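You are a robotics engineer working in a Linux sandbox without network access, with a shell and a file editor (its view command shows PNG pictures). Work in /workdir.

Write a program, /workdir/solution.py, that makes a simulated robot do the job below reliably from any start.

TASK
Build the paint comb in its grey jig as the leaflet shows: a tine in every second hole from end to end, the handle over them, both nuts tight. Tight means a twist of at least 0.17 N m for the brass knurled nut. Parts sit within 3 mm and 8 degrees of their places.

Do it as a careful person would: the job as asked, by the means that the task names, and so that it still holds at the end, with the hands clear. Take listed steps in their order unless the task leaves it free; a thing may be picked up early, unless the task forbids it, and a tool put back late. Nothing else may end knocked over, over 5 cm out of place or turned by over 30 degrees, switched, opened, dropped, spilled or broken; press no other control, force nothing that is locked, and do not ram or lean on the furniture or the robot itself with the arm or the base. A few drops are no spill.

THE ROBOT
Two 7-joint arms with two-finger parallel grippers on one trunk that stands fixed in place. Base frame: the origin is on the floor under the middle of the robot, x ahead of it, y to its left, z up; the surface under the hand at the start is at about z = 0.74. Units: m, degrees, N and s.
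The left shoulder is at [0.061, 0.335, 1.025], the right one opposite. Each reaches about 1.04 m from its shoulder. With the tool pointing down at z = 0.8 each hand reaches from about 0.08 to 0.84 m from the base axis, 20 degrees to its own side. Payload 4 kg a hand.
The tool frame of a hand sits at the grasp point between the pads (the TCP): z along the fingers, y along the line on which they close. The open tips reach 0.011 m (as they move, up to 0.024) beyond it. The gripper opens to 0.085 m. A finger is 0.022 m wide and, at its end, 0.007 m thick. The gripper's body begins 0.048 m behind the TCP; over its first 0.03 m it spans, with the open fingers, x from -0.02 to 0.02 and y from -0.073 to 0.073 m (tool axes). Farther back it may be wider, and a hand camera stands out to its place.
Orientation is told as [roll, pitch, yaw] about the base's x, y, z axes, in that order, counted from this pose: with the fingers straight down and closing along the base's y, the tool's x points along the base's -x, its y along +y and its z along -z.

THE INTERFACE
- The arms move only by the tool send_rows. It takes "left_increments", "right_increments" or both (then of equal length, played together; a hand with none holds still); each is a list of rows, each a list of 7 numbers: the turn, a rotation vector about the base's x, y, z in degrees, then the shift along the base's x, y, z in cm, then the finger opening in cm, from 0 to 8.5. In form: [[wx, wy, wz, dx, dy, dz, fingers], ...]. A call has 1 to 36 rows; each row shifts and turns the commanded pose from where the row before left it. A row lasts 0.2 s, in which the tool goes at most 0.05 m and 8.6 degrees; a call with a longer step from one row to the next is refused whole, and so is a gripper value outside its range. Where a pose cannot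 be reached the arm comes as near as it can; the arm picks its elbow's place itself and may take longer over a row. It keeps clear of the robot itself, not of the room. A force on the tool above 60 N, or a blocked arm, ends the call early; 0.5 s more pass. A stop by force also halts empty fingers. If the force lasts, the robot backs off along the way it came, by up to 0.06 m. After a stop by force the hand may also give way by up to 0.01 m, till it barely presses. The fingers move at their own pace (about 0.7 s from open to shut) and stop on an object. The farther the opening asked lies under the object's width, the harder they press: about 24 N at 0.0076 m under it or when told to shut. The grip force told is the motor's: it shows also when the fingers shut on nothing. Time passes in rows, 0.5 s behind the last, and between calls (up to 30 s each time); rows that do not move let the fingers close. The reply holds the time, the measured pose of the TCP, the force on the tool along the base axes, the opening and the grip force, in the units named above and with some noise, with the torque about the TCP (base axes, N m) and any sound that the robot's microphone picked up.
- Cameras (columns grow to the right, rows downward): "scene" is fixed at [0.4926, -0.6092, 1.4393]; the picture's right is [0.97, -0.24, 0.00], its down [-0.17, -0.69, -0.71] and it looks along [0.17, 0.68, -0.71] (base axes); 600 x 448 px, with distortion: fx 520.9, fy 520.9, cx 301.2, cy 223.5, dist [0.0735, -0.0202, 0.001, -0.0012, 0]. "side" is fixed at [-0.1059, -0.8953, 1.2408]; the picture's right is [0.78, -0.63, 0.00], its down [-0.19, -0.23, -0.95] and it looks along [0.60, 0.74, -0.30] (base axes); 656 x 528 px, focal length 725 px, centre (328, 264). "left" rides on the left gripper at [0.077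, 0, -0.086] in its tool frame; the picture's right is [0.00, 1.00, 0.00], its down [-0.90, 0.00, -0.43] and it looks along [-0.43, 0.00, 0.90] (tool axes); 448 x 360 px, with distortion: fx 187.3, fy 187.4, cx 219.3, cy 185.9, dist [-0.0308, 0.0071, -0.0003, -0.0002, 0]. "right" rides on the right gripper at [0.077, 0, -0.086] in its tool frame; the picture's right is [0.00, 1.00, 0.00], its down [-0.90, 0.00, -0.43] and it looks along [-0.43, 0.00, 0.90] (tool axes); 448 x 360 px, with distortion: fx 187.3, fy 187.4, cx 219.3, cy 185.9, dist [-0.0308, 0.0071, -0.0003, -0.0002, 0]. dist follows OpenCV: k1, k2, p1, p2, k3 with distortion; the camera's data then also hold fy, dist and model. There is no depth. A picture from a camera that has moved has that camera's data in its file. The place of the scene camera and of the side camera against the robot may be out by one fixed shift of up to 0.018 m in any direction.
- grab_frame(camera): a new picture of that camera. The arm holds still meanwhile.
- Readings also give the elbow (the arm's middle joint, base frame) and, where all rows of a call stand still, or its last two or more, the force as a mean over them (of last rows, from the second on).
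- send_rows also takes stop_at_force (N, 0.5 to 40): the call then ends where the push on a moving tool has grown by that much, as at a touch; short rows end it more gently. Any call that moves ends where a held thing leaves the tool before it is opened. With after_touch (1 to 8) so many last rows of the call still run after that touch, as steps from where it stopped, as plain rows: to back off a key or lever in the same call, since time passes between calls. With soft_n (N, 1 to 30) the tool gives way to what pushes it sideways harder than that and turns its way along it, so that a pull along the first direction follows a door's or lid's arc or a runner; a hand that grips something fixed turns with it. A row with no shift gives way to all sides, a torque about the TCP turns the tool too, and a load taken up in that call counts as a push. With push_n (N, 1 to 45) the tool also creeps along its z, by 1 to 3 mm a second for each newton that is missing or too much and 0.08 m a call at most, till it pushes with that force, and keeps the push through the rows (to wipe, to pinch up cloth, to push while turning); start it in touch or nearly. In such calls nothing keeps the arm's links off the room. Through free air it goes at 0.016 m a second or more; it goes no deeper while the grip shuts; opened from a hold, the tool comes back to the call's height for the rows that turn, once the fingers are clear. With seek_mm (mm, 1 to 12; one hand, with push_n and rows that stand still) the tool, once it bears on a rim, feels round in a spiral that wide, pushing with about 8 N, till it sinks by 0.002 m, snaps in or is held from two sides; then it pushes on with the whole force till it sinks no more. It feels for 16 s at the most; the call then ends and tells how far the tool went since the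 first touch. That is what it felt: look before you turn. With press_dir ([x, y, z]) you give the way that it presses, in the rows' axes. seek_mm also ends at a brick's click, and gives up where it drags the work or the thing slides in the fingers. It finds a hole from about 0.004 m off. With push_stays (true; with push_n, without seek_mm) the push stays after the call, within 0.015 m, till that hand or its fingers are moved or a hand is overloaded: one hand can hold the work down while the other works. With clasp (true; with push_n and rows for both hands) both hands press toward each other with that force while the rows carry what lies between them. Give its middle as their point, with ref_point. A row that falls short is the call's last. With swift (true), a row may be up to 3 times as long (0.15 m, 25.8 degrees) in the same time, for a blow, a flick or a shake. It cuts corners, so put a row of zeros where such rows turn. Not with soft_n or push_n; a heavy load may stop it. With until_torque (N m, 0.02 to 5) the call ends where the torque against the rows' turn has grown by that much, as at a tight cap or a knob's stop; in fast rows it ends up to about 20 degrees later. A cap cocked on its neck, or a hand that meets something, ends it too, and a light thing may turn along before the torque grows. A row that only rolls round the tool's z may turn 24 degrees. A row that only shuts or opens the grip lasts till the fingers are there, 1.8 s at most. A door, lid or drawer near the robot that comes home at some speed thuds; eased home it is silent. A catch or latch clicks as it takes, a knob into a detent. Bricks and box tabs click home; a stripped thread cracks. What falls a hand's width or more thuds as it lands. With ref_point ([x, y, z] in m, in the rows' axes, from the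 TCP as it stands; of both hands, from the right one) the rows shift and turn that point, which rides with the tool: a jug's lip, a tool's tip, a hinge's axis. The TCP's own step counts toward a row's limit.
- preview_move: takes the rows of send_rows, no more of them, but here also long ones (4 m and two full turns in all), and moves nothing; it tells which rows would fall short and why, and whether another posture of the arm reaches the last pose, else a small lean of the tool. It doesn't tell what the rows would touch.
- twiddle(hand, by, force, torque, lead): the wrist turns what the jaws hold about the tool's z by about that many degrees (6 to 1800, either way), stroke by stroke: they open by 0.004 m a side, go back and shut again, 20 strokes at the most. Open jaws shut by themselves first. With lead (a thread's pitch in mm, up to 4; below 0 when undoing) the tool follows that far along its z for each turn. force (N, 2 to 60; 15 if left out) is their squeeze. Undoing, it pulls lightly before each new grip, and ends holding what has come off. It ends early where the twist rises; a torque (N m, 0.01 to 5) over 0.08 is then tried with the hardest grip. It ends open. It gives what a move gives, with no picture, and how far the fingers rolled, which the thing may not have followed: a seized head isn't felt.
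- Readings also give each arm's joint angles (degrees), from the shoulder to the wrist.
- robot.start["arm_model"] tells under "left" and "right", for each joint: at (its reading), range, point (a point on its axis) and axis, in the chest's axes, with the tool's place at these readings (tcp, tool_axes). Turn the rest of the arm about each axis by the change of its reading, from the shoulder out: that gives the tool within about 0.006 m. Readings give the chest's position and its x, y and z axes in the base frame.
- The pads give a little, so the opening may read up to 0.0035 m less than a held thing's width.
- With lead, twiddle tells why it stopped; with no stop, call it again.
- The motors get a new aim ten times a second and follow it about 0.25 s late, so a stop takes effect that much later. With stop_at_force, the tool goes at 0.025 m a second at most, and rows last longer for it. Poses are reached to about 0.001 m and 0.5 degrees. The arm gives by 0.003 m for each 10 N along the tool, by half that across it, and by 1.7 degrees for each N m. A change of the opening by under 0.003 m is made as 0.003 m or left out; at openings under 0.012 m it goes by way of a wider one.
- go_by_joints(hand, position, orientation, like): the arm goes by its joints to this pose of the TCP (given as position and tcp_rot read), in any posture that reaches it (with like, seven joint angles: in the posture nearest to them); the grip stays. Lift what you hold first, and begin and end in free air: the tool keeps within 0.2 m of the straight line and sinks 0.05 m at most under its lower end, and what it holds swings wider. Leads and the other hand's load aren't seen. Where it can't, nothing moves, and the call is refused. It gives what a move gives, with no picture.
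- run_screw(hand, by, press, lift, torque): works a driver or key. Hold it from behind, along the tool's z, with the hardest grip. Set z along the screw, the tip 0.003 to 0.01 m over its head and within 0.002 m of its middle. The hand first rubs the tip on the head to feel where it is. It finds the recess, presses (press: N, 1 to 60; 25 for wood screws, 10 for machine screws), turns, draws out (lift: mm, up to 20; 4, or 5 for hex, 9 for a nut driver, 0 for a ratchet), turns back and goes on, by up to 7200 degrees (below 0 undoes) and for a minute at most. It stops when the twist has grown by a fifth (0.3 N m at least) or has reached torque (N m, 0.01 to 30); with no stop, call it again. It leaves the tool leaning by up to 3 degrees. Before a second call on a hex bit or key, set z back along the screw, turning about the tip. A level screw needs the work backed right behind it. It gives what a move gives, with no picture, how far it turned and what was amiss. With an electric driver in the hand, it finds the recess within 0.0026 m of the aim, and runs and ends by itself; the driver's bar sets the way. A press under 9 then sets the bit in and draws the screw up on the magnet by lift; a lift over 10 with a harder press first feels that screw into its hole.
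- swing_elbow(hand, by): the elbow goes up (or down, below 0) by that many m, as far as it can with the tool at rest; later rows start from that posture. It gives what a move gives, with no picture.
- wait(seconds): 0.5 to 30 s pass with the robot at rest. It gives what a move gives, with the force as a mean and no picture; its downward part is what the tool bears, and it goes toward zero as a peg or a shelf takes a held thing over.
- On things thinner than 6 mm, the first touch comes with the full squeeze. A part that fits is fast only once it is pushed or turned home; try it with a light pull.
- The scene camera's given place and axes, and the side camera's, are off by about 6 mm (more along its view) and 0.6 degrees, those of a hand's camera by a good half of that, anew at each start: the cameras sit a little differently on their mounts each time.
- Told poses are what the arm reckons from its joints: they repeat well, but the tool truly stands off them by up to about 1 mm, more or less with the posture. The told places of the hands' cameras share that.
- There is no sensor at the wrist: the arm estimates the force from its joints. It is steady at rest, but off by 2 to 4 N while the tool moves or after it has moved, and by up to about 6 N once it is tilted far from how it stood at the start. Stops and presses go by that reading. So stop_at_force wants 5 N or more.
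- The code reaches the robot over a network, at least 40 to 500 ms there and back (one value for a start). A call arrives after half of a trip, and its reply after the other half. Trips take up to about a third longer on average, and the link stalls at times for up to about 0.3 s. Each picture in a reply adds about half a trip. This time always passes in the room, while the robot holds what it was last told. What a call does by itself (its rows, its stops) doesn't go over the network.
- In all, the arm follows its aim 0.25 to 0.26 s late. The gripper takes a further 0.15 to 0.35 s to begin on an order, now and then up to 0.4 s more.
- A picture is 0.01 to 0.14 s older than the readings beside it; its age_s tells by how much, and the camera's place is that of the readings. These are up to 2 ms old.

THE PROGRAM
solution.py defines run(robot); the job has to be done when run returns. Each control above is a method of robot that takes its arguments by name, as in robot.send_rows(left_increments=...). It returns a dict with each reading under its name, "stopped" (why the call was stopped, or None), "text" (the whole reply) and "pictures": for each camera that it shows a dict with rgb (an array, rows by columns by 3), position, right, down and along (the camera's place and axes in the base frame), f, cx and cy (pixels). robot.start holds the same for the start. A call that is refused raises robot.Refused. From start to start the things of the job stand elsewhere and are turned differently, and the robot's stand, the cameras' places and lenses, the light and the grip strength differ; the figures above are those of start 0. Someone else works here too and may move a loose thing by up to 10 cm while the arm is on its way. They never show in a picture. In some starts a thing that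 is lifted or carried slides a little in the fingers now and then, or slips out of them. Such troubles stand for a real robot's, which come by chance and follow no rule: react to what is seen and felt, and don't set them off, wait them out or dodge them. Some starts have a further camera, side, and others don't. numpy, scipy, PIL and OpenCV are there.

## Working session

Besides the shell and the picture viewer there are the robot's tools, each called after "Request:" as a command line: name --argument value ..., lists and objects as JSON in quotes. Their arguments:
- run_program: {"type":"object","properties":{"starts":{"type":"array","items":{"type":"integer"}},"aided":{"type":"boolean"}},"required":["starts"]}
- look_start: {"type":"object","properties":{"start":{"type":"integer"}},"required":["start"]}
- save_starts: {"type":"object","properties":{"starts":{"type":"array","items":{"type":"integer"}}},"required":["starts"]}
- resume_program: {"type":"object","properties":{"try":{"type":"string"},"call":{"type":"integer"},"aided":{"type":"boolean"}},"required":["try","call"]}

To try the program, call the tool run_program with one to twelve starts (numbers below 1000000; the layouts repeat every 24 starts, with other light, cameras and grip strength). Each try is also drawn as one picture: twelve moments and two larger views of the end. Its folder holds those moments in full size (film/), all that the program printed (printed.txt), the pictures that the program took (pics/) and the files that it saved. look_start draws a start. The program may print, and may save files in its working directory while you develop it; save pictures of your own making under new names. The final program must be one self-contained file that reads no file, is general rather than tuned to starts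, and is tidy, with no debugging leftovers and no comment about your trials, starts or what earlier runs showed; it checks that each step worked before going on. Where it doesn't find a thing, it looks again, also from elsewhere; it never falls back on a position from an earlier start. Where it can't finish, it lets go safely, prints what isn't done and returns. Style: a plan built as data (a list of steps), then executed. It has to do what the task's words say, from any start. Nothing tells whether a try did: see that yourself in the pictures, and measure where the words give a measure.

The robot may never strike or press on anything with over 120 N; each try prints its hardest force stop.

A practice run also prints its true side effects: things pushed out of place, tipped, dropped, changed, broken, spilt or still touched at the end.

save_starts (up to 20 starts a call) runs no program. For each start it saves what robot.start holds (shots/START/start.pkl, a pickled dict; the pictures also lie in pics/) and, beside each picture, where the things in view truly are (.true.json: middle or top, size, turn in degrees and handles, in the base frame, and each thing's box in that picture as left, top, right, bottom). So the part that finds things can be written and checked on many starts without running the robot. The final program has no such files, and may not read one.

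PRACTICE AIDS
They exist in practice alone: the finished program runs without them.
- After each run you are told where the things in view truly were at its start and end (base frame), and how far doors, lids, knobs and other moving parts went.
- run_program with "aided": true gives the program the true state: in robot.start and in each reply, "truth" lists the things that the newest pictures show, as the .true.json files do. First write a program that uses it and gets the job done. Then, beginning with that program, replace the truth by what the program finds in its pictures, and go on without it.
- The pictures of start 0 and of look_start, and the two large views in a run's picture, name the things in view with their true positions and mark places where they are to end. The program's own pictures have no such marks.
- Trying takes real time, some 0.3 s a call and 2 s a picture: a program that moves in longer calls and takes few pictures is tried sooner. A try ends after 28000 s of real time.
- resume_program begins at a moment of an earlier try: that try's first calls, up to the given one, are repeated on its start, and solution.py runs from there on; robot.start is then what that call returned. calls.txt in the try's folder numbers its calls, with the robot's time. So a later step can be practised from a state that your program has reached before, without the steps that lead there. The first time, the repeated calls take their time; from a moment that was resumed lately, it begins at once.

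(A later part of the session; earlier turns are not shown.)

View /workdir/tmp/chk2174.png

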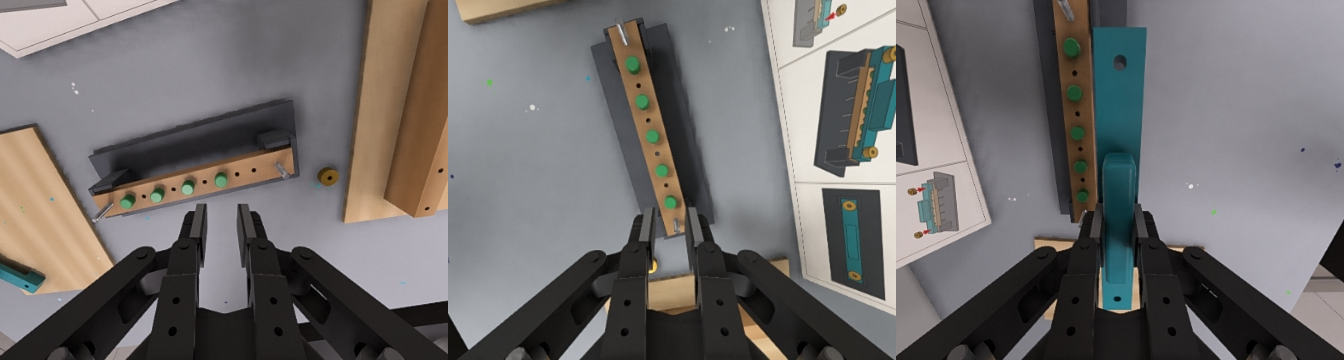

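Request:
run_program --starts '[2160,2162,2164,2166,2168,2170,2173,2175,2177,2179,2181,2183]'

```text
start 2160: the program ran to its end; ended at 852 s after 367 calls; force stops 0; side effects: none; picture: runs/074_start2160/film.png
truly, at the start (base frame, m): grey comb jig middle [0.628, 0.05, 0.77], turned -90.0 degrees; drilled comb bar middle [0.578, 0.228, 0.772], turned -173.0 degrees; green-headed tine middle [0.527, -0.183, 0.78], turned -94.0 degrees; green-headed tine middle [0.577, -0.187, 0.78], turned -94.0 degrees; green-headed tine middle [0.627, -0.191, 0.78], turned -94.0 degrees; green-headed tine middle [0.676, -0.195, 0.78], turned -94.0 degrees; green-headed tine middle [0.726, -0.199, 0.78], turned -94.0 degrees; teal comb handle middle [0.678, 0.375, 0.768], turned -156.0 degrees; brass knurled nut middle [0.57, -0.277, 0.754], turned -94.0 degrees; brass knurled nut middle [0.681, -0.244, 0.754], turned 54.0 degrees; comb tine board middle [0.623, -0.236, 0.769], turned -94.0 degrees; comb bar board middle [0.594, 0.316, 0.744], turned -88.0 degrees
truly, at the end (base frame, m): grey comb jig middle [0.628, 0.05, 0.77], turned -90.0 degrees; drilled comb bar middle [0.628, 0.05, 0.815], turned 90.0 degrees; green-headed tine middle [0.628, 0.014, 0.789], turned -108.0 degrees; green-headed tine middle [0.628, 0.085, 0.789], turned 80.0 degrees; green-headed tine middle [0.629, 0.119, 0.789], turned 72.0 degrees; green-headed tine middle [0.628, 0.049, 0.789], turned -77.0 degrees; green-headed tine middle [0.577, -0.01, 0.753], turned -139.0 degrees; teal comb handle middle [0.628, 0.05, 0.83], turned 90.0 degrees; brass knurled nut middle [0.628, -0.044, 0.832], turned -77.0 degrees; brass knurled nut middle [0.629, 0.144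, 0.832], turned 33.0 degrees; comb bar board middle [0.594, 0.316, 0.744], turned -88.0 degrees; comb tine board middle [0.623, -0.236, 0.769], turned -94.0 degrees
The comb is built.

start 2162: the program ran to its end; ended at 1160 s after 682 calls; force stops 0; side effects: none; picture: runs/074_start2162/film.png
truly, at the start (base frame, m): grey comb jig middle [0.678, 0.15, 0.77], turned -90.0 degrees; drilled comb bar middle [0.68, 0.403, 0.772], turned -10.0 degrees; green-headed tine middle [0.58, -0.132, 0.78], turned -90.0 degrees; green-headed tine middle [0.63, -0.133, 0.78], turned -90.0 degrees; green-headed tine middle [0.68, -0.133, 0.78], turned -90.0 degrees; green-headed tine middle [0.73, -0.133, 0.78], turned -90.0 degrees; green-headed tine middle [0.78, -0.134, 0.78], turned -90.0 degrees; teal comb handle middle [0.69, 0.54, 0.768], turned 164.0 degrees; brass knurled nut middle [0.629, -0.223, 0.754], turned -90.0 degrees; brass knurled nut middle [0.735, -0.212, 0.754], turned -80.0 degrees; comb bar board middle [0.652, 0.437, 0.744], turned -82.0 degrees; comb tine board middle [0.68, -0.178, 0.769], turned -90.0 degrees
truly, at the end (base frame, m): grey comb jig middle [0.678, 0.15, 0.77], turned -90.0 degrees; drilled comb bar middle [0.678, 0.151, 0.815], turned -90.0 degrees; green-headed tine middle [0.678, 0.116, 0.789], turned -102.0 degrees; green-headed tine middle [0.677, 0.186, 0.789], turned -46.0 degrees; green-headed tine middle [0.678, 0.222, 0.789], turned 179.0 degrees; green-headed tine middle [0.677, 0.151, 0.789], turned -47.0 degrees; green-headed tine middle [0.678, 0.082, 0.789], turned 3.0 degrees; teal comb handle middle [0.679, 0.152, 0.83], turned 90.0 degrees; brass knurled nut middle [0.678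, 0.057, 0.832], turned -85.0 degrees; brass knurled nut middle [0.678, 0.245, 0.832], turned -62.0 degrees; comb bar board middle [0.652, 0.437, 0.744], turned -82.0 degrees
lay the bar in the jig: the bar slipped out of the fingers
lay the bar in the jig: the bar slipped out of the fingers
put a tine into hole 1: the tine did not go into its seat
put a tine into hole 1: the tine slipped out of the fingers
put a tine into hole 1: the tine was laid down for a better grip
put a tine into hole 1: the tine is not seen in its seat
The comb is built.

start 2164: the program ran to its end; ended at 896 s after 481 calls; force stops 0; side effects: none; picture: runs/074_start2164/film.png
truly, at the start (base frame, m): grey comb jig middle [0.728, 0.1, 0.77], turned -90.0 degrees; drilled comb bar middle [0.736, 0.282, 0.754], turned 180.0 degrees; green-headed tine middle [0.622, -0.172, 0.78], turned -94.0 degrees; green-headed tine middle [0.672, -0.176, 0.78], turned -94.0 degrees; green-headed tine middle [0.722, -0.18, 0.78], turned -94.0 degrees; green-headed tine middle [0.772, -0.183, 0.78], turned -94.0 degrees; green-headed tine middle [0.822, -0.187, 0.78], turned -94.0 degrees; teal comb handle middle [0.682, 0.517, 0.771], turned -39.0 degrees; brass knurled nut middle [0.666, -0.266, 0.754], turned -94.0 degrees; brass knurled nut middle [0.765, -0.273, 0.754], turned -94.0 degrees; comb tine board middle [0.719, -0.224, 0.769], turned -94.0 degrees
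truly, at the end (base frame, m): grey comb jig middle [0.728, 0.1, 0.77], turned -90.0 degrees; drilled comb bar middle [0.728, 0.1, 0.815], turned 90.0 degrees; green-headed tine middle [0.728, 0.064, 0.789], turned -108.0 degrees; green-headed tine middle [0.729, 0.135, 0.789], turned -89.0 degrees; green-headed tine middle [0.728, 0.169, 0.789], turned -126.0 degrees; green-headed tine middle [0.728, 0.099, 0.789], turned -73.0 degrees; green-headed tine middle [0.727, 0.03, 0.789], turned -46.0 degrees; teal comb handle middle [0.727, 0.1, 0.83], turned -90.0 degrees; brass knurled nut middle [0.729, 0.194, 0.832], turned -71.0 degrees; brass knurled nut middle [0.727, 0.006, 0.832], turned -85.0 degrees; comb bar board middle [0.707, 0.443, 0.744], turned -95.0 degrees
lay the bar in the jig: the bar was laid down for a better grip
The comb is built.

start 2166: the program ran to its end; ended at 811 s after 417 calls; force stops 0; side effects: none; picture: runs/074_start2166/film.png
truly, at the start (base frame, m): grey comb jig middle [0.629, 0.077, 0.77], turned -148.0 degrees; drilled comb bar middle [0.612, 0.292, 0.772], turned 147.0 degrees; green-headed tine middle [0.528, -0.155, 0.78], turned -90.0 degrees; green-headed tine middle [0.578, -0.155, 0.78], turned -90.0 degrees; green-headed tine middle [0.628, -0.155, 0.78], turned -90.0 degrees; green-headed tine middle [0.678, -0.155, 0.78], turned -90.0 degrees; green-headed tine middle [0.728, -0.155, 0.78], turned -90.0 degrees; teal comb handle middle [0.695, 0.397, 0.768], turned -3.0 degrees; brass knurled nut middle [0.579, -0.108, 0.754], turned -164.0 degrees; brass knurled nut middle [0.678, -0.245, 0.754], turned -90.0 degrees; comb tine board middle [0.628, -0.2, 0.769], turned -90.0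 degrees
truly, at the end (base frame, m): grey comb jig middle [0.629, 0.077, 0.77], turned -148.0 degrees; drilled comb bar middle [0.629, 0.078, 0.815], turned -148.0 degrees; green-headed tine middle [0.689, 0.114, 0.789], turned -13.0 degrees; green-headed tine middle [0.569, 0.041, 0.789], turned 20.0 degrees; green-headed tine middle [0.599, 0.059, 0.789], turned -73.0 degrees; green-headed tine middle [0.629, 0.078, 0.789], turned -73.0 degrees; green-headed tine middle [0.659, 0.096, 0.789], turned -80.0 degrees; teal comb handle middle [0.629, 0.078, 0.83], turned 32.0 degrees; brass knurled nut middle [0.549, 0.029, 0.832], turned 92.0 degrees; brass knurled nut middle [0.709, 0.127, 0.832], turned -86.0 degrees; comb bar board middle [0.605, 0.402, 0.744], turned -93.0 degrees
set the first nut on its stud: the nut was laid down for a better grip
set the first nut on its stud: the fingers did not shut on the nut
The comb is built.

start 2168: the program ran to its end; ended at 893 s after 484 calls; force stops 0; side effects: none; picture: runs/074_start2168/film.png
truly, at the start (base frame, m): grey comb jig middle [0.684, 0.16, 0.77], turned 21.0 degrees; drilled comb bar middle [0.671, 0.466, 0.772], turned -1.0 degrees; green-headed tine middle [0.575, -0.072, 0.78], turned -93.0 degrees; green-headed tine middle [0.625, -0.075, 0.78], turned -93.0 degrees; green-headed tine middle [0.675, -0.078, 0.78], turned -93.0 degrees; green-headed tine middle [0.725, -0.081, 0.78], turned -93.0 degrees; green-headed tine middle [0.775, -0.084, 0.78], turned -93.0 degrees; teal comb handle middle [0.645, 0.554, 0.771], turned -25.0 degrees; brass knurled nut middle [0.618, -0.146, 0.754], turned -28.0 degrees; brass knurled nut middle [0.729, -0.142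, 0.754], turned -115.0 degrees; comb tine board middle [0.672, -0.123, 0.769], turned -93.0 degrees; comb bar board middle [0.672, 0.516, 0.744], turned -91.0 degrees
truly, at the end (base frame, m): grey comb jig middle [0.684, 0.16, 0.77], turned 21.0 degrees; drilled comb bar middle [0.683, 0.16, 0.815], turned 21.0 degrees; green-headed tine middle [0.749, 0.185, 0.789], turned -22.0 degrees; green-headed tine middle [0.618, 0.135, 0.789], turned -60.0 degrees; green-headed tine middle [0.651, 0.147, 0.789], turned -54.0 degrees; green-headed tine middle [0.684, 0.16, 0.789], turned 170.0 degrees; green-headed tine middle [0.716, 0.173, 0.789], turned -178.0 degrees; teal comb handle middle [0.684, 0.16, 0.83], turned 21.0 degrees; brass knurled nut middle [0.596, 0.126, 0.832], turned -29.0 degrees; brass knurled nut middle [0.771, 0.194, 0.832], turned -106.0 degrees; comb bar board middle [0.672, 0.516, 0.744], turned -91.0 degrees
lay the bar in the jig: the bar slipped out of the fingers
set the handle over the tines: the handle slipped out of the fingers
set the second nut on its stud: the nut is not seen in its seat
The comb is built.

start 2170: the program ran to its end; ended at 878 s after 448 calls; force stops 0; side effects: none; picture: runs/074_start2170/film.png
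truly, at the start (base frame, m): grey comb jig middle [0.677, 0.07, 0.77], turned -177.0 degrees; drilled comb bar middle [0.615, 0.375, 0.772], turned 108.0 degrees; green-headed tine middle [0.565, -0.075, 0.78], turned -90.0 degrees; green-headed tine middle [0.615, -0.075, 0.78], turned -90.0 degrees; green-headed tine middle [0.665, -0.075, 0.78], turned -90.0 degrees; green-headed tine middle [0.715, -0.075, 0.78], turned -90.0 degrees; green-headed tine middle [0.765, -0.075, 0.78], turned -90.0 degrees; teal comb handle middle [0.756, 0.466, 0.768], turned 89.0 degrees; brass knurled nut middle [0.615, -0.165, 0.754], turned -90.0 degrees; brass knurled nut middle [0.715, -0.125, 0.754], turned -70.0 degrees; comb tine board middle [0.665, -0.12, 0.769], turned -90.0 degrees
truly, at the end (base frame, m): grey comb jig middle [0.677, 0.07, 0.77], turned -177.0 degrees; drilled comb bar middle [0.676, 0.071, 0.815], turned -177.0 degrees; green-headed tine middle [0.747, 0.075, 0.789], turned -68.0 degrees; green-headed tine middle [0.607, 0.068, 0.789], turned -88.0 degrees; green-headed tine middle [0.641, 0.069, 0.789], turned -101.0 degrees; green-headed tine middle [0.677, 0.071, 0.789], turned -72.0 degrees; green-headed tine middle [0.712, 0.072, 0.789], turned -73.0 degrees; teal comb handle middle [0.676, 0.07, 0.83], turned 3.0 degrees; brass knurled nut middle [0.77, 0.076, 0.832], turned -115.0 degrees; brass knurled nut middle [0.583, 0.066, 0.832], turned -122.0 degrees; comb bar board middle [0.647, 0.484, 0.744], turned -79.0 degrees
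The comb is built.

start 2173: the program ran to its end; ended at 679 s after 354 calls; force stops 0; side effects: none; picture: runs/074_start2173/film.png
truly, at the start (base frame, m): grey comb jig middle [0.628, 0.05, 0.77], turned -90.0 degrees; drilled comb bar middle [0.567, 0.324, 0.772], turned 9.0 degrees; green-headed tine middle [0.529, -0.191, 0.78], turned -92.0 degrees; green-headed tine middle [0.579, -0.192, 0.78], turned -92.0 degrees; green-headed tine middle [0.629, -0.194, 0.78], turned -92.0 degrees; green-headed tine middle [0.679, -0.196, 0.78], turned -92.0 degrees; green-headed tine middle [0.729, -0.197, 0.78], turned -92.0 degrees; teal comb handle middle [0.622, 0.434, 0.771], turned -13.0 degrees; brass knurled nut middle [0.576, -0.282, 0.754], turned -92.0 degrees; brass knurled nut middle [0.674, -0.245, 0.754], turned -113.0 degrees; comb tine board middle [0.628, -0.239, 0.769], turned -92.0 degrees
truly, at the end (base frame, m): grey comb jig middle [0.628, 0.05, 0.77], turned -90.0 degrees; drilled comb bar middle [0.628, 0.05, 0.815], turned -90.0 degrees; green-headed tine middle [0.628, 0.014, 0.789], turned -45.0 degrees; green-headed tine middle [0.629, 0.084, 0.789], turned -75.0 degrees; green-headed tine middle [0.629, 0.119, 0.789], turned 14.0 degrees; green-headed tine middle [0.628, 0.049, 0.789], turned -74.0 degrees; green-headed tine middle [0.628, -0.021, 0.789], turned -17.0 degrees; teal comb handle middle [0.629, 0.049, 0.83], turned -90.0 degrees; brass knurled nut middle [0.627, -0.044, 0.832], turned -82.0 degrees; brass knurled nut middle [0.629, 0.144, 0.832], turned -132.0 degrees; comb bar board middle [0.628, 0.35, 0.744], turned -90.0 degrees; comb tine board middle [0.628, -0.239, 0.769],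 turned -92.0 degrees
The comb is built.

start 2175: the program ran to its end; ended at 516 s after 363 calls; force stops 0; side effects: none; picture: runs/074_start2175/film.png
truly, at the start (base frame, m): grey comb jig middle [0.678, 0.15, 0.77], turned -90.0 degrees; drilled comb bar middle [0.675, 0.554, 0.772], turned -25.0 degrees; green-headed tine middle [0.569, -0.092, 0.78], turned -87.0 degrees; green-headed tine middle [0.619, -0.089, 0.78], turned -87.0 degrees; green-headed tine middle [0.669, -0.087, 0.78], turned -87.0 degrees; green-headed tine middle [0.718, -0.085, 0.78], turned -87.0 degrees; green-headed tine middle [0.768, -0.082, 0.78], turned -87.0 degrees; teal comb handle middle [0.63, 0.394, 0.771], turned 9.0 degrees; brass knurled nut middle [0.623, -0.179, 0.754], turned -87.0 degrees; brass knurled nut middle [0.723, -0.175, 0.754], turned -87.0 degrees; comb tine board middle [0.671, -0.132, 0.769], turned -87.0 degrees; comb bar board middle [0.63, 0.457, 0.744], turned -104.0 degrees
truly, at the end (base frame, m): grey comb jig middle [0.678, 0.15, 0.77], turned -90.0 degrees; drilled comb bar middle [0.678, 0.15, 0.815], turned -90.0 degrees; green-headed tine middle [0.679, 0.08, 0.789], turned -124.0 degrees; green-headed tine middle [0.678, 0.15, 0.789], turned -68.0 degrees; green-headed tine middle [0.679, 0.22, 0.789], turned -140.0 degrees; green-headed tine middle [0.678, 0.185, 0.789], turned -65.0 degrees; green-headed tine middle [0.678, 0.115, 0.789], turned -78.0 degrees; teal comb handle middle [0.678, 0.15, 0.83], turned -90.0 degrees; brass knurled nut middle [0.623, -0.179, 0.754], turned -87.0 degrees; brass knurled nut middle [0.598, 0.315, 0.745], turned -107.0 degrees; comb bar board middle [0.63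, 0.457, 0.744], turned -104.0 degrees
tighten the first nut: the fingers did not shut on the nut
tighten the first nut: the fingers did not shut on the nut
tighten the first nut: the fingers did not shut on the nut
tighten the first nut: the fingers did not shut on the nut
tighten the first nut: the fingers did not shut on the nut
tighten the first nut: the fingers did not shut on the nut
tighten the first nut: the fingers did not shut on the nut
tighten the first nut: the fingers did not shut on the nut
tighten the first nut: the fingers did not shut on the nut
tighten the first nut: the fingers did not shut on the nut
tighten the first nut: the fingers did not shut on the nut
tighten the first nut: the fingers did not shut on the nut
tighten the first nut: the fingers did not shut on the nut
tighten the first nut: the fingers did not shut on the nut
tighten the first nut: the fingers did not shut on the nut
tighten the first nut: the fingers did not shut on the nut
tighten the first nut: the fingers did not shut on the nut
tighten the first nut: the fingers did not shut on the nut
tighten the first nut: the fingers did not shut on the nut
tighten the first nut: the fingers did not shut on the nut
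Not done: tighten the first nut; set the second nut on its stud; tighten the second nut

start 2177: the program ran to its end; ended at 937 s after 506 calls; force stops 0; side effects: none; picture: runs/074_start2177/film.png
truly, at the start (base frame, m): grey comb jig middle [0.628, 0.25, 0.77], turned -90.0 degrees; drilled comb bar middle [0.563, 0.54, 0.772], turned 179.0 degrees; green-headed tine middle [0.552, -0.054, 0.78], turned -88.0 degrees; green-headed tine middle [0.602, -0.052, 0.78], turned -88.0 degrees; green-headed tine middle [0.652, -0.051, 0.78], turned -88.0 degrees; green-headed tine middle [0.702, -0.049, 0.78], turned -88.0 degrees; green-headed tine middle [0.752, -0.047, 0.78], turned -88.0 degrees; teal comb handle middle [0.593, 0.598, 0.771], turned 177.0 degrees; brass knurled nut middle [0.605, -0.142, 0.754], turned -88.0 degrees; brass knurled nut middle [0.705, -0.139, 0.754], turned -88.0 degrees; comb tine board middle [0.653, -0.096, 0.769], turned -88.0 degrees
truly, at the end (base frame, m): grey comb jig middle [0.628, 0.25, 0.77], turned -90.0 degrees; drilled comb bar middle [0.628, 0.251, 0.815], turned 90.0 degrees; green-headed tine middle [0.627, 0.215, 0.789], turned -50.0 degrees; green-headed tine middle [0.628, 0.286, 0.789], turned -50.0 degrees; green-headed tine middle [0.628, 0.321, 0.789], turned 15.0 degrees; green-headed tine middle [0.628, 0.251, 0.789], turned -75.0 degrees; green-headed tine middle [0.627, 0.181, 0.789], turned -16.0 degrees; teal comb handle middle [0.628, 0.25, 0.83], turned -91.0 degrees; brass knurled nut middle [0.629, 0.345, 0.832], turned -91.0 degrees; brass knurled nut middle [0.627, 0.157, 0.832], turned -139.0 degrees; comb bar board middle [0.617, 0.567, 0.744], turned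 -88.0 degrees
put a tine into hole 7: the tine slipped out of the fingers
set the handle over the tines: the handle is not where it was seen
set the handle over the tines: the handle slipped out of the fingers
set the handle over the tines: the handle had to be drawn into the open
set the handle over the tines: the handle was laid down for a better grip
set the second nut on its stud: the nut slipped out of the fingers
set the second nut on its stud: the fingers did not shut on the nut
The comb is built.

start 2179: the program ran to its end; ended at 763 s after 369 calls; force stops 0; side effects: none; picture: runs/074_start2179/film.png
truly, at the start (base frame, m): grey comb jig middle [0.628, 0.2, 0.77], turned -90.0 degrees; drilled comb bar middle [0.594, 0.397, 0.772], turned 18.0 degrees; green-headed tine middle [0.528, -0.055, 0.78], turned -90.0 degrees; green-headed tine middle [0.578, -0.055, 0.78], turned -90.0 degrees; green-headed tine middle [0.628, -0.055, 0.78], turned -90.0 degrees; green-headed tine middle [0.678, -0.055, 0.78], turned -90.0 degrees; green-headed tine middle [0.728, -0.055, 0.78], turned -90.0 degrees; teal comb handle middle [0.567, 0.563, 0.768], turned -55.0 degrees; brass knurled nut middle [0.578, -0.145, 0.754], turned -90.0 degrees; brass knurled nut middle [0.673, -0.015, 0.754], turned -155.0 degrees; comb bar board middle [0.628, 0.5, 0.744], turned -90.0 degrees; comb tine board middle [0.628, -0.1, 0.769], turned -90.0 degrees; comb leaflet middle [0.897, 0.184, 0.873], turned -91.0 degrees
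truly, at the end (base frame, m): grey comb jig middle [0.628, 0.2, 0.77], turned -90.0 degrees; drilled comb bar middle [0.628, 0.201, 0.815], turned -90.0 degrees; green-headed tine middle [0.628, 0.131, 0.789], turned -135.0 degrees; green-headed tine middle [0.628, 0.201, 0.789], turned -72.0 degrees; green-headed tine middle [0.628, 0.27, 0.789], turned 12.0 degrees; green-headed tine middle [0.629, 0.235, 0.789], turned -84.0 degrees; green-headed tine middle [0.628, 0.165, 0.789], turned -74.0 degrees; teal comb handle middle [0.628, 0.202, 0.83], turned -91.0 degrees; brass knurled nut middle [0.628, 0.107, 0.832], turned -98.0 degrees; brass knurled nut middle [0.629, 0.295, 0.832], turned -72.0 degrees; comb bar board middle [0.628, 0.5, 0.744], turned -90.0 degrees
The comb is built.

start 2181: the program ran to its end; ended at 974 s after 563 calls; force stops 0; side effects: none; picture: runs/074_start2181/film.png
truly, at the start (base frame, m): grey comb jig middle [0.628, 0.15, 0.77], turned -90.0 degrees; drilled comb bar middle [0.647, 0.327, 0.77], turned -7.0 degrees; green-headed tine middle [0.529, -0.087, 0.78], turned -91.0 degrees; green-headed tine middle [0.579, -0.088, 0.78], turned -91.0 degrees; green-headed tine middle [0.629, -0.089, 0.78], turned -91.0 degrees; green-headed tine middle [0.679, -0.09, 0.78], turned -91.0 degrees; green-headed tine middle [0.729, -0.092, 0.78], turned -91.0 degrees; teal comb handle middle [0.643, 0.574, 0.768], turned -112.0 degrees; brass knurled nut middle [0.582, -0.051, 0.754], turned -94.0 degrees; brass knurled nut middle [0.687, -0.151, 0.754], turned 126.0 degrees; comb bar board middle [0.614, 0.45, 0.744], turned -87.0 degrees; comb tine board middle [0.628, -0.134, 0.769], turned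 -91.0 degrees; comb leaflet middle [0.893, 0.15, 0.873], turned -90.0 degrees
truly, at the end (base frame, m): grey comb jig middle [0.628, 0.15, 0.77], turned -90.0 degrees; drilled comb bar middle [0.629, 0.15, 0.815], turned -90.0 degrees; green-headed tine middle [0.628, 0.115, 0.789], turned -104.0 degrees; green-headed tine middle [0.628, 0.185, 0.789], turned 38.0 degrees; green-headed tine middle [0.628, 0.219, 0.789], turned -165.0 degrees; green-headed tine middle [0.628, 0.149, 0.789], turned -79.0 degrees; green-headed tine middle [0.628, 0.079, 0.789], turned -17.0 degrees; teal comb handle middle [0.629, 0.149, 0.83], turned 90.0 degrees; brass knurled nut middle [0.629, 0.244, 0.832], turned -29.0 degrees; brass knurled nut middle [0.629, 0.056, 0.832], turned 86.0 degrees; comb bar board middle [0.614, 0.45, 0.744], turned -87.0 degrees
lay the bar in the jig: the bar was laid down for a better grip
lay the bar in the jig: the bar slipped out of the fingers
put a tine into hole 3: the tine is not seen in its seat
put a tine into hole 3: the tine was laid down for a better grip
set the handle over the tines: the handle slipped out of the fingers
set the handle over the tines: the handle was laid down for a better grip
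The comb is built.

start 2183: the program ran to its end; ended at 990 s after 490 calls; force stops 0; side effects: none; picture: runs/074_start2183/film.png
truly, at the start (base frame, m): grey comb jig middle [0.728, 0.15, 0.77], turned -90.0 degrees; drilled comb bar middle [0.684, 0.381, 0.772], turned 6.0 degrees; green-headed tine middle [0.629, -0.134, 0.78], turned -92.0 degrees; green-headed tine middle [0.678, -0.136, 0.78], turned -92.0 degrees; green-headed tine middle [0.728, -0.137, 0.78], turned -92.0 degrees; green-headed tine middle [0.778, -0.139, 0.78], turned -92.0 degrees; green-headed tine middle [0.828, -0.141, 0.78], turned -92.0 degrees; teal comb handle middle [0.715, 0.558, 0.768], turned 75.0 degrees; brass knurled nut middle [0.676, -0.226, 0.754], turned -92.0 degrees; brass knurled nut middle [0.775, -0.229, 0.754], turned -92.0 degrees; comb bar board middle [0.678, 0.431, 0.744], turned -84.0 degrees; comb tine board middle [0.727, -0.182, 0.769], turned -92.0 degrees
truly, at the end (base frame, m): grey comb jig middle [0.728, 0.15, 0.77], turned -90.0 degrees; drilled comb bar middle [0.728, 0.151, 0.815], turned -90.0 degrees; green-headed tine middle [0.728, 0.117, 0.789], turned -166.0 degrees; green-headed tine middle [0.729, 0.186, 0.789], turned -106.0 degrees; green-headed tine middle [0.729, 0.221, 0.789], turned -164.0 degrees; green-headed tine middle [0.729, 0.151, 0.789], turned -75.0 degrees; green-headed tine middle [0.728, 0.081, 0.789], turned -136.0 degrees; teal comb handle middle [0.728, 0.151, 0.83], turned -90.0 degrees; brass knurled nut middle [0.729, 0.245, 0.832], turned -42.0 degrees; brass knurled nut middle [0.728, 0.057, 0.832], turned -78.0 degrees; comb bar board middle [0.678, 0.431, 0.744],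 turned -84.0 degrees
set the handle over the tines: the fingers did not shut on the handle
set the handle over the tines: the handle slipped out of the fingers
set the first nut on its stud: the nut is not seen in its seat
The comb is built.
```

```bash
cd /workdir && cmp solution.py tmp/final_v5.py && echo same; wc -l src/*; cat build.py; cat tmp/ed.py; cat tmp/t.sh
```

```text
same
   282 src/a_geo.py
   503 src/b_vis.py
   282 src/c_hand.py
   148 src/d_plan.py
   779 src/e_job.py
  1994 total
"""build.py final | dev [stop=N] [resume=RUN:STEP]"""
import sys,pickle,glob
src=''.join(open(f).read() for f in sorted(glob.glob('/workdir/src/[a-z]_*.py')))
opt=dict(a.split('=') for a in sys.argv[2:])
if sys.argv[1]=='final':
    out=''.join(l for l in src.splitlines(True) if '#DBG' not in l)
else:
    res=None
    if 'resume' in opt:
        r,k=opt['resume'].split(':'); res=pickle.load(open(f'/workdir/runs/{r}/ckpt.pkl','rb'))[int(k)]; print('resume at call',res[1])
    out=src+open('/workdir/dev/dbg.py').read()+f"RESUME={res!r}\nSTOP_AT={opt.get('stop',99)}\n"+(open(opt['extra']).read() if 'extra' in opt else '')
open('/workdir/solution.py','w').write(out); compile(out,'solution.py','exec'); print(len(out.splitlines()),'lines')
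def sub(f,a,b):
    f='/workdir/src/'+{'a':'a_geo','b':'b_vis','c':'c_hand','d':'d_plan','e':'e_job'}.get(f,f)+'.py'
    s=open(f).read(); assert s.count(a)==1,(f,a,s.count(a)); open(f,'w').write(s.replace(a,b))
#!/bin/bash
# t.sh run t0 t1 [exclude] [width]: compact trace
awk -v a=$2 -v b=$3 '$1>=a && $1<=b' /workdir/runs/$1/debug.txt | grep -vE "${4:-   view |preview|shaft|locate}" | sed -E 's/-0\.0\b/0/g; s/\.0\b//g; s/ Tz [-0-9.]+//; s/ j7 [-0-9.]+//; s/ +/ /g; s/\["?stopped in row [0-9]+ \([a-z]+ hand\): the force on the tool ch.*/STOP/; s/(F \[[-0-9]+)\.[0-9]+, ([-0-9]+)\.[0-9]+, ([-0-9]+)\.[0-9]+/\1 \2 \3/' | cut -c1-${5:-150}
```

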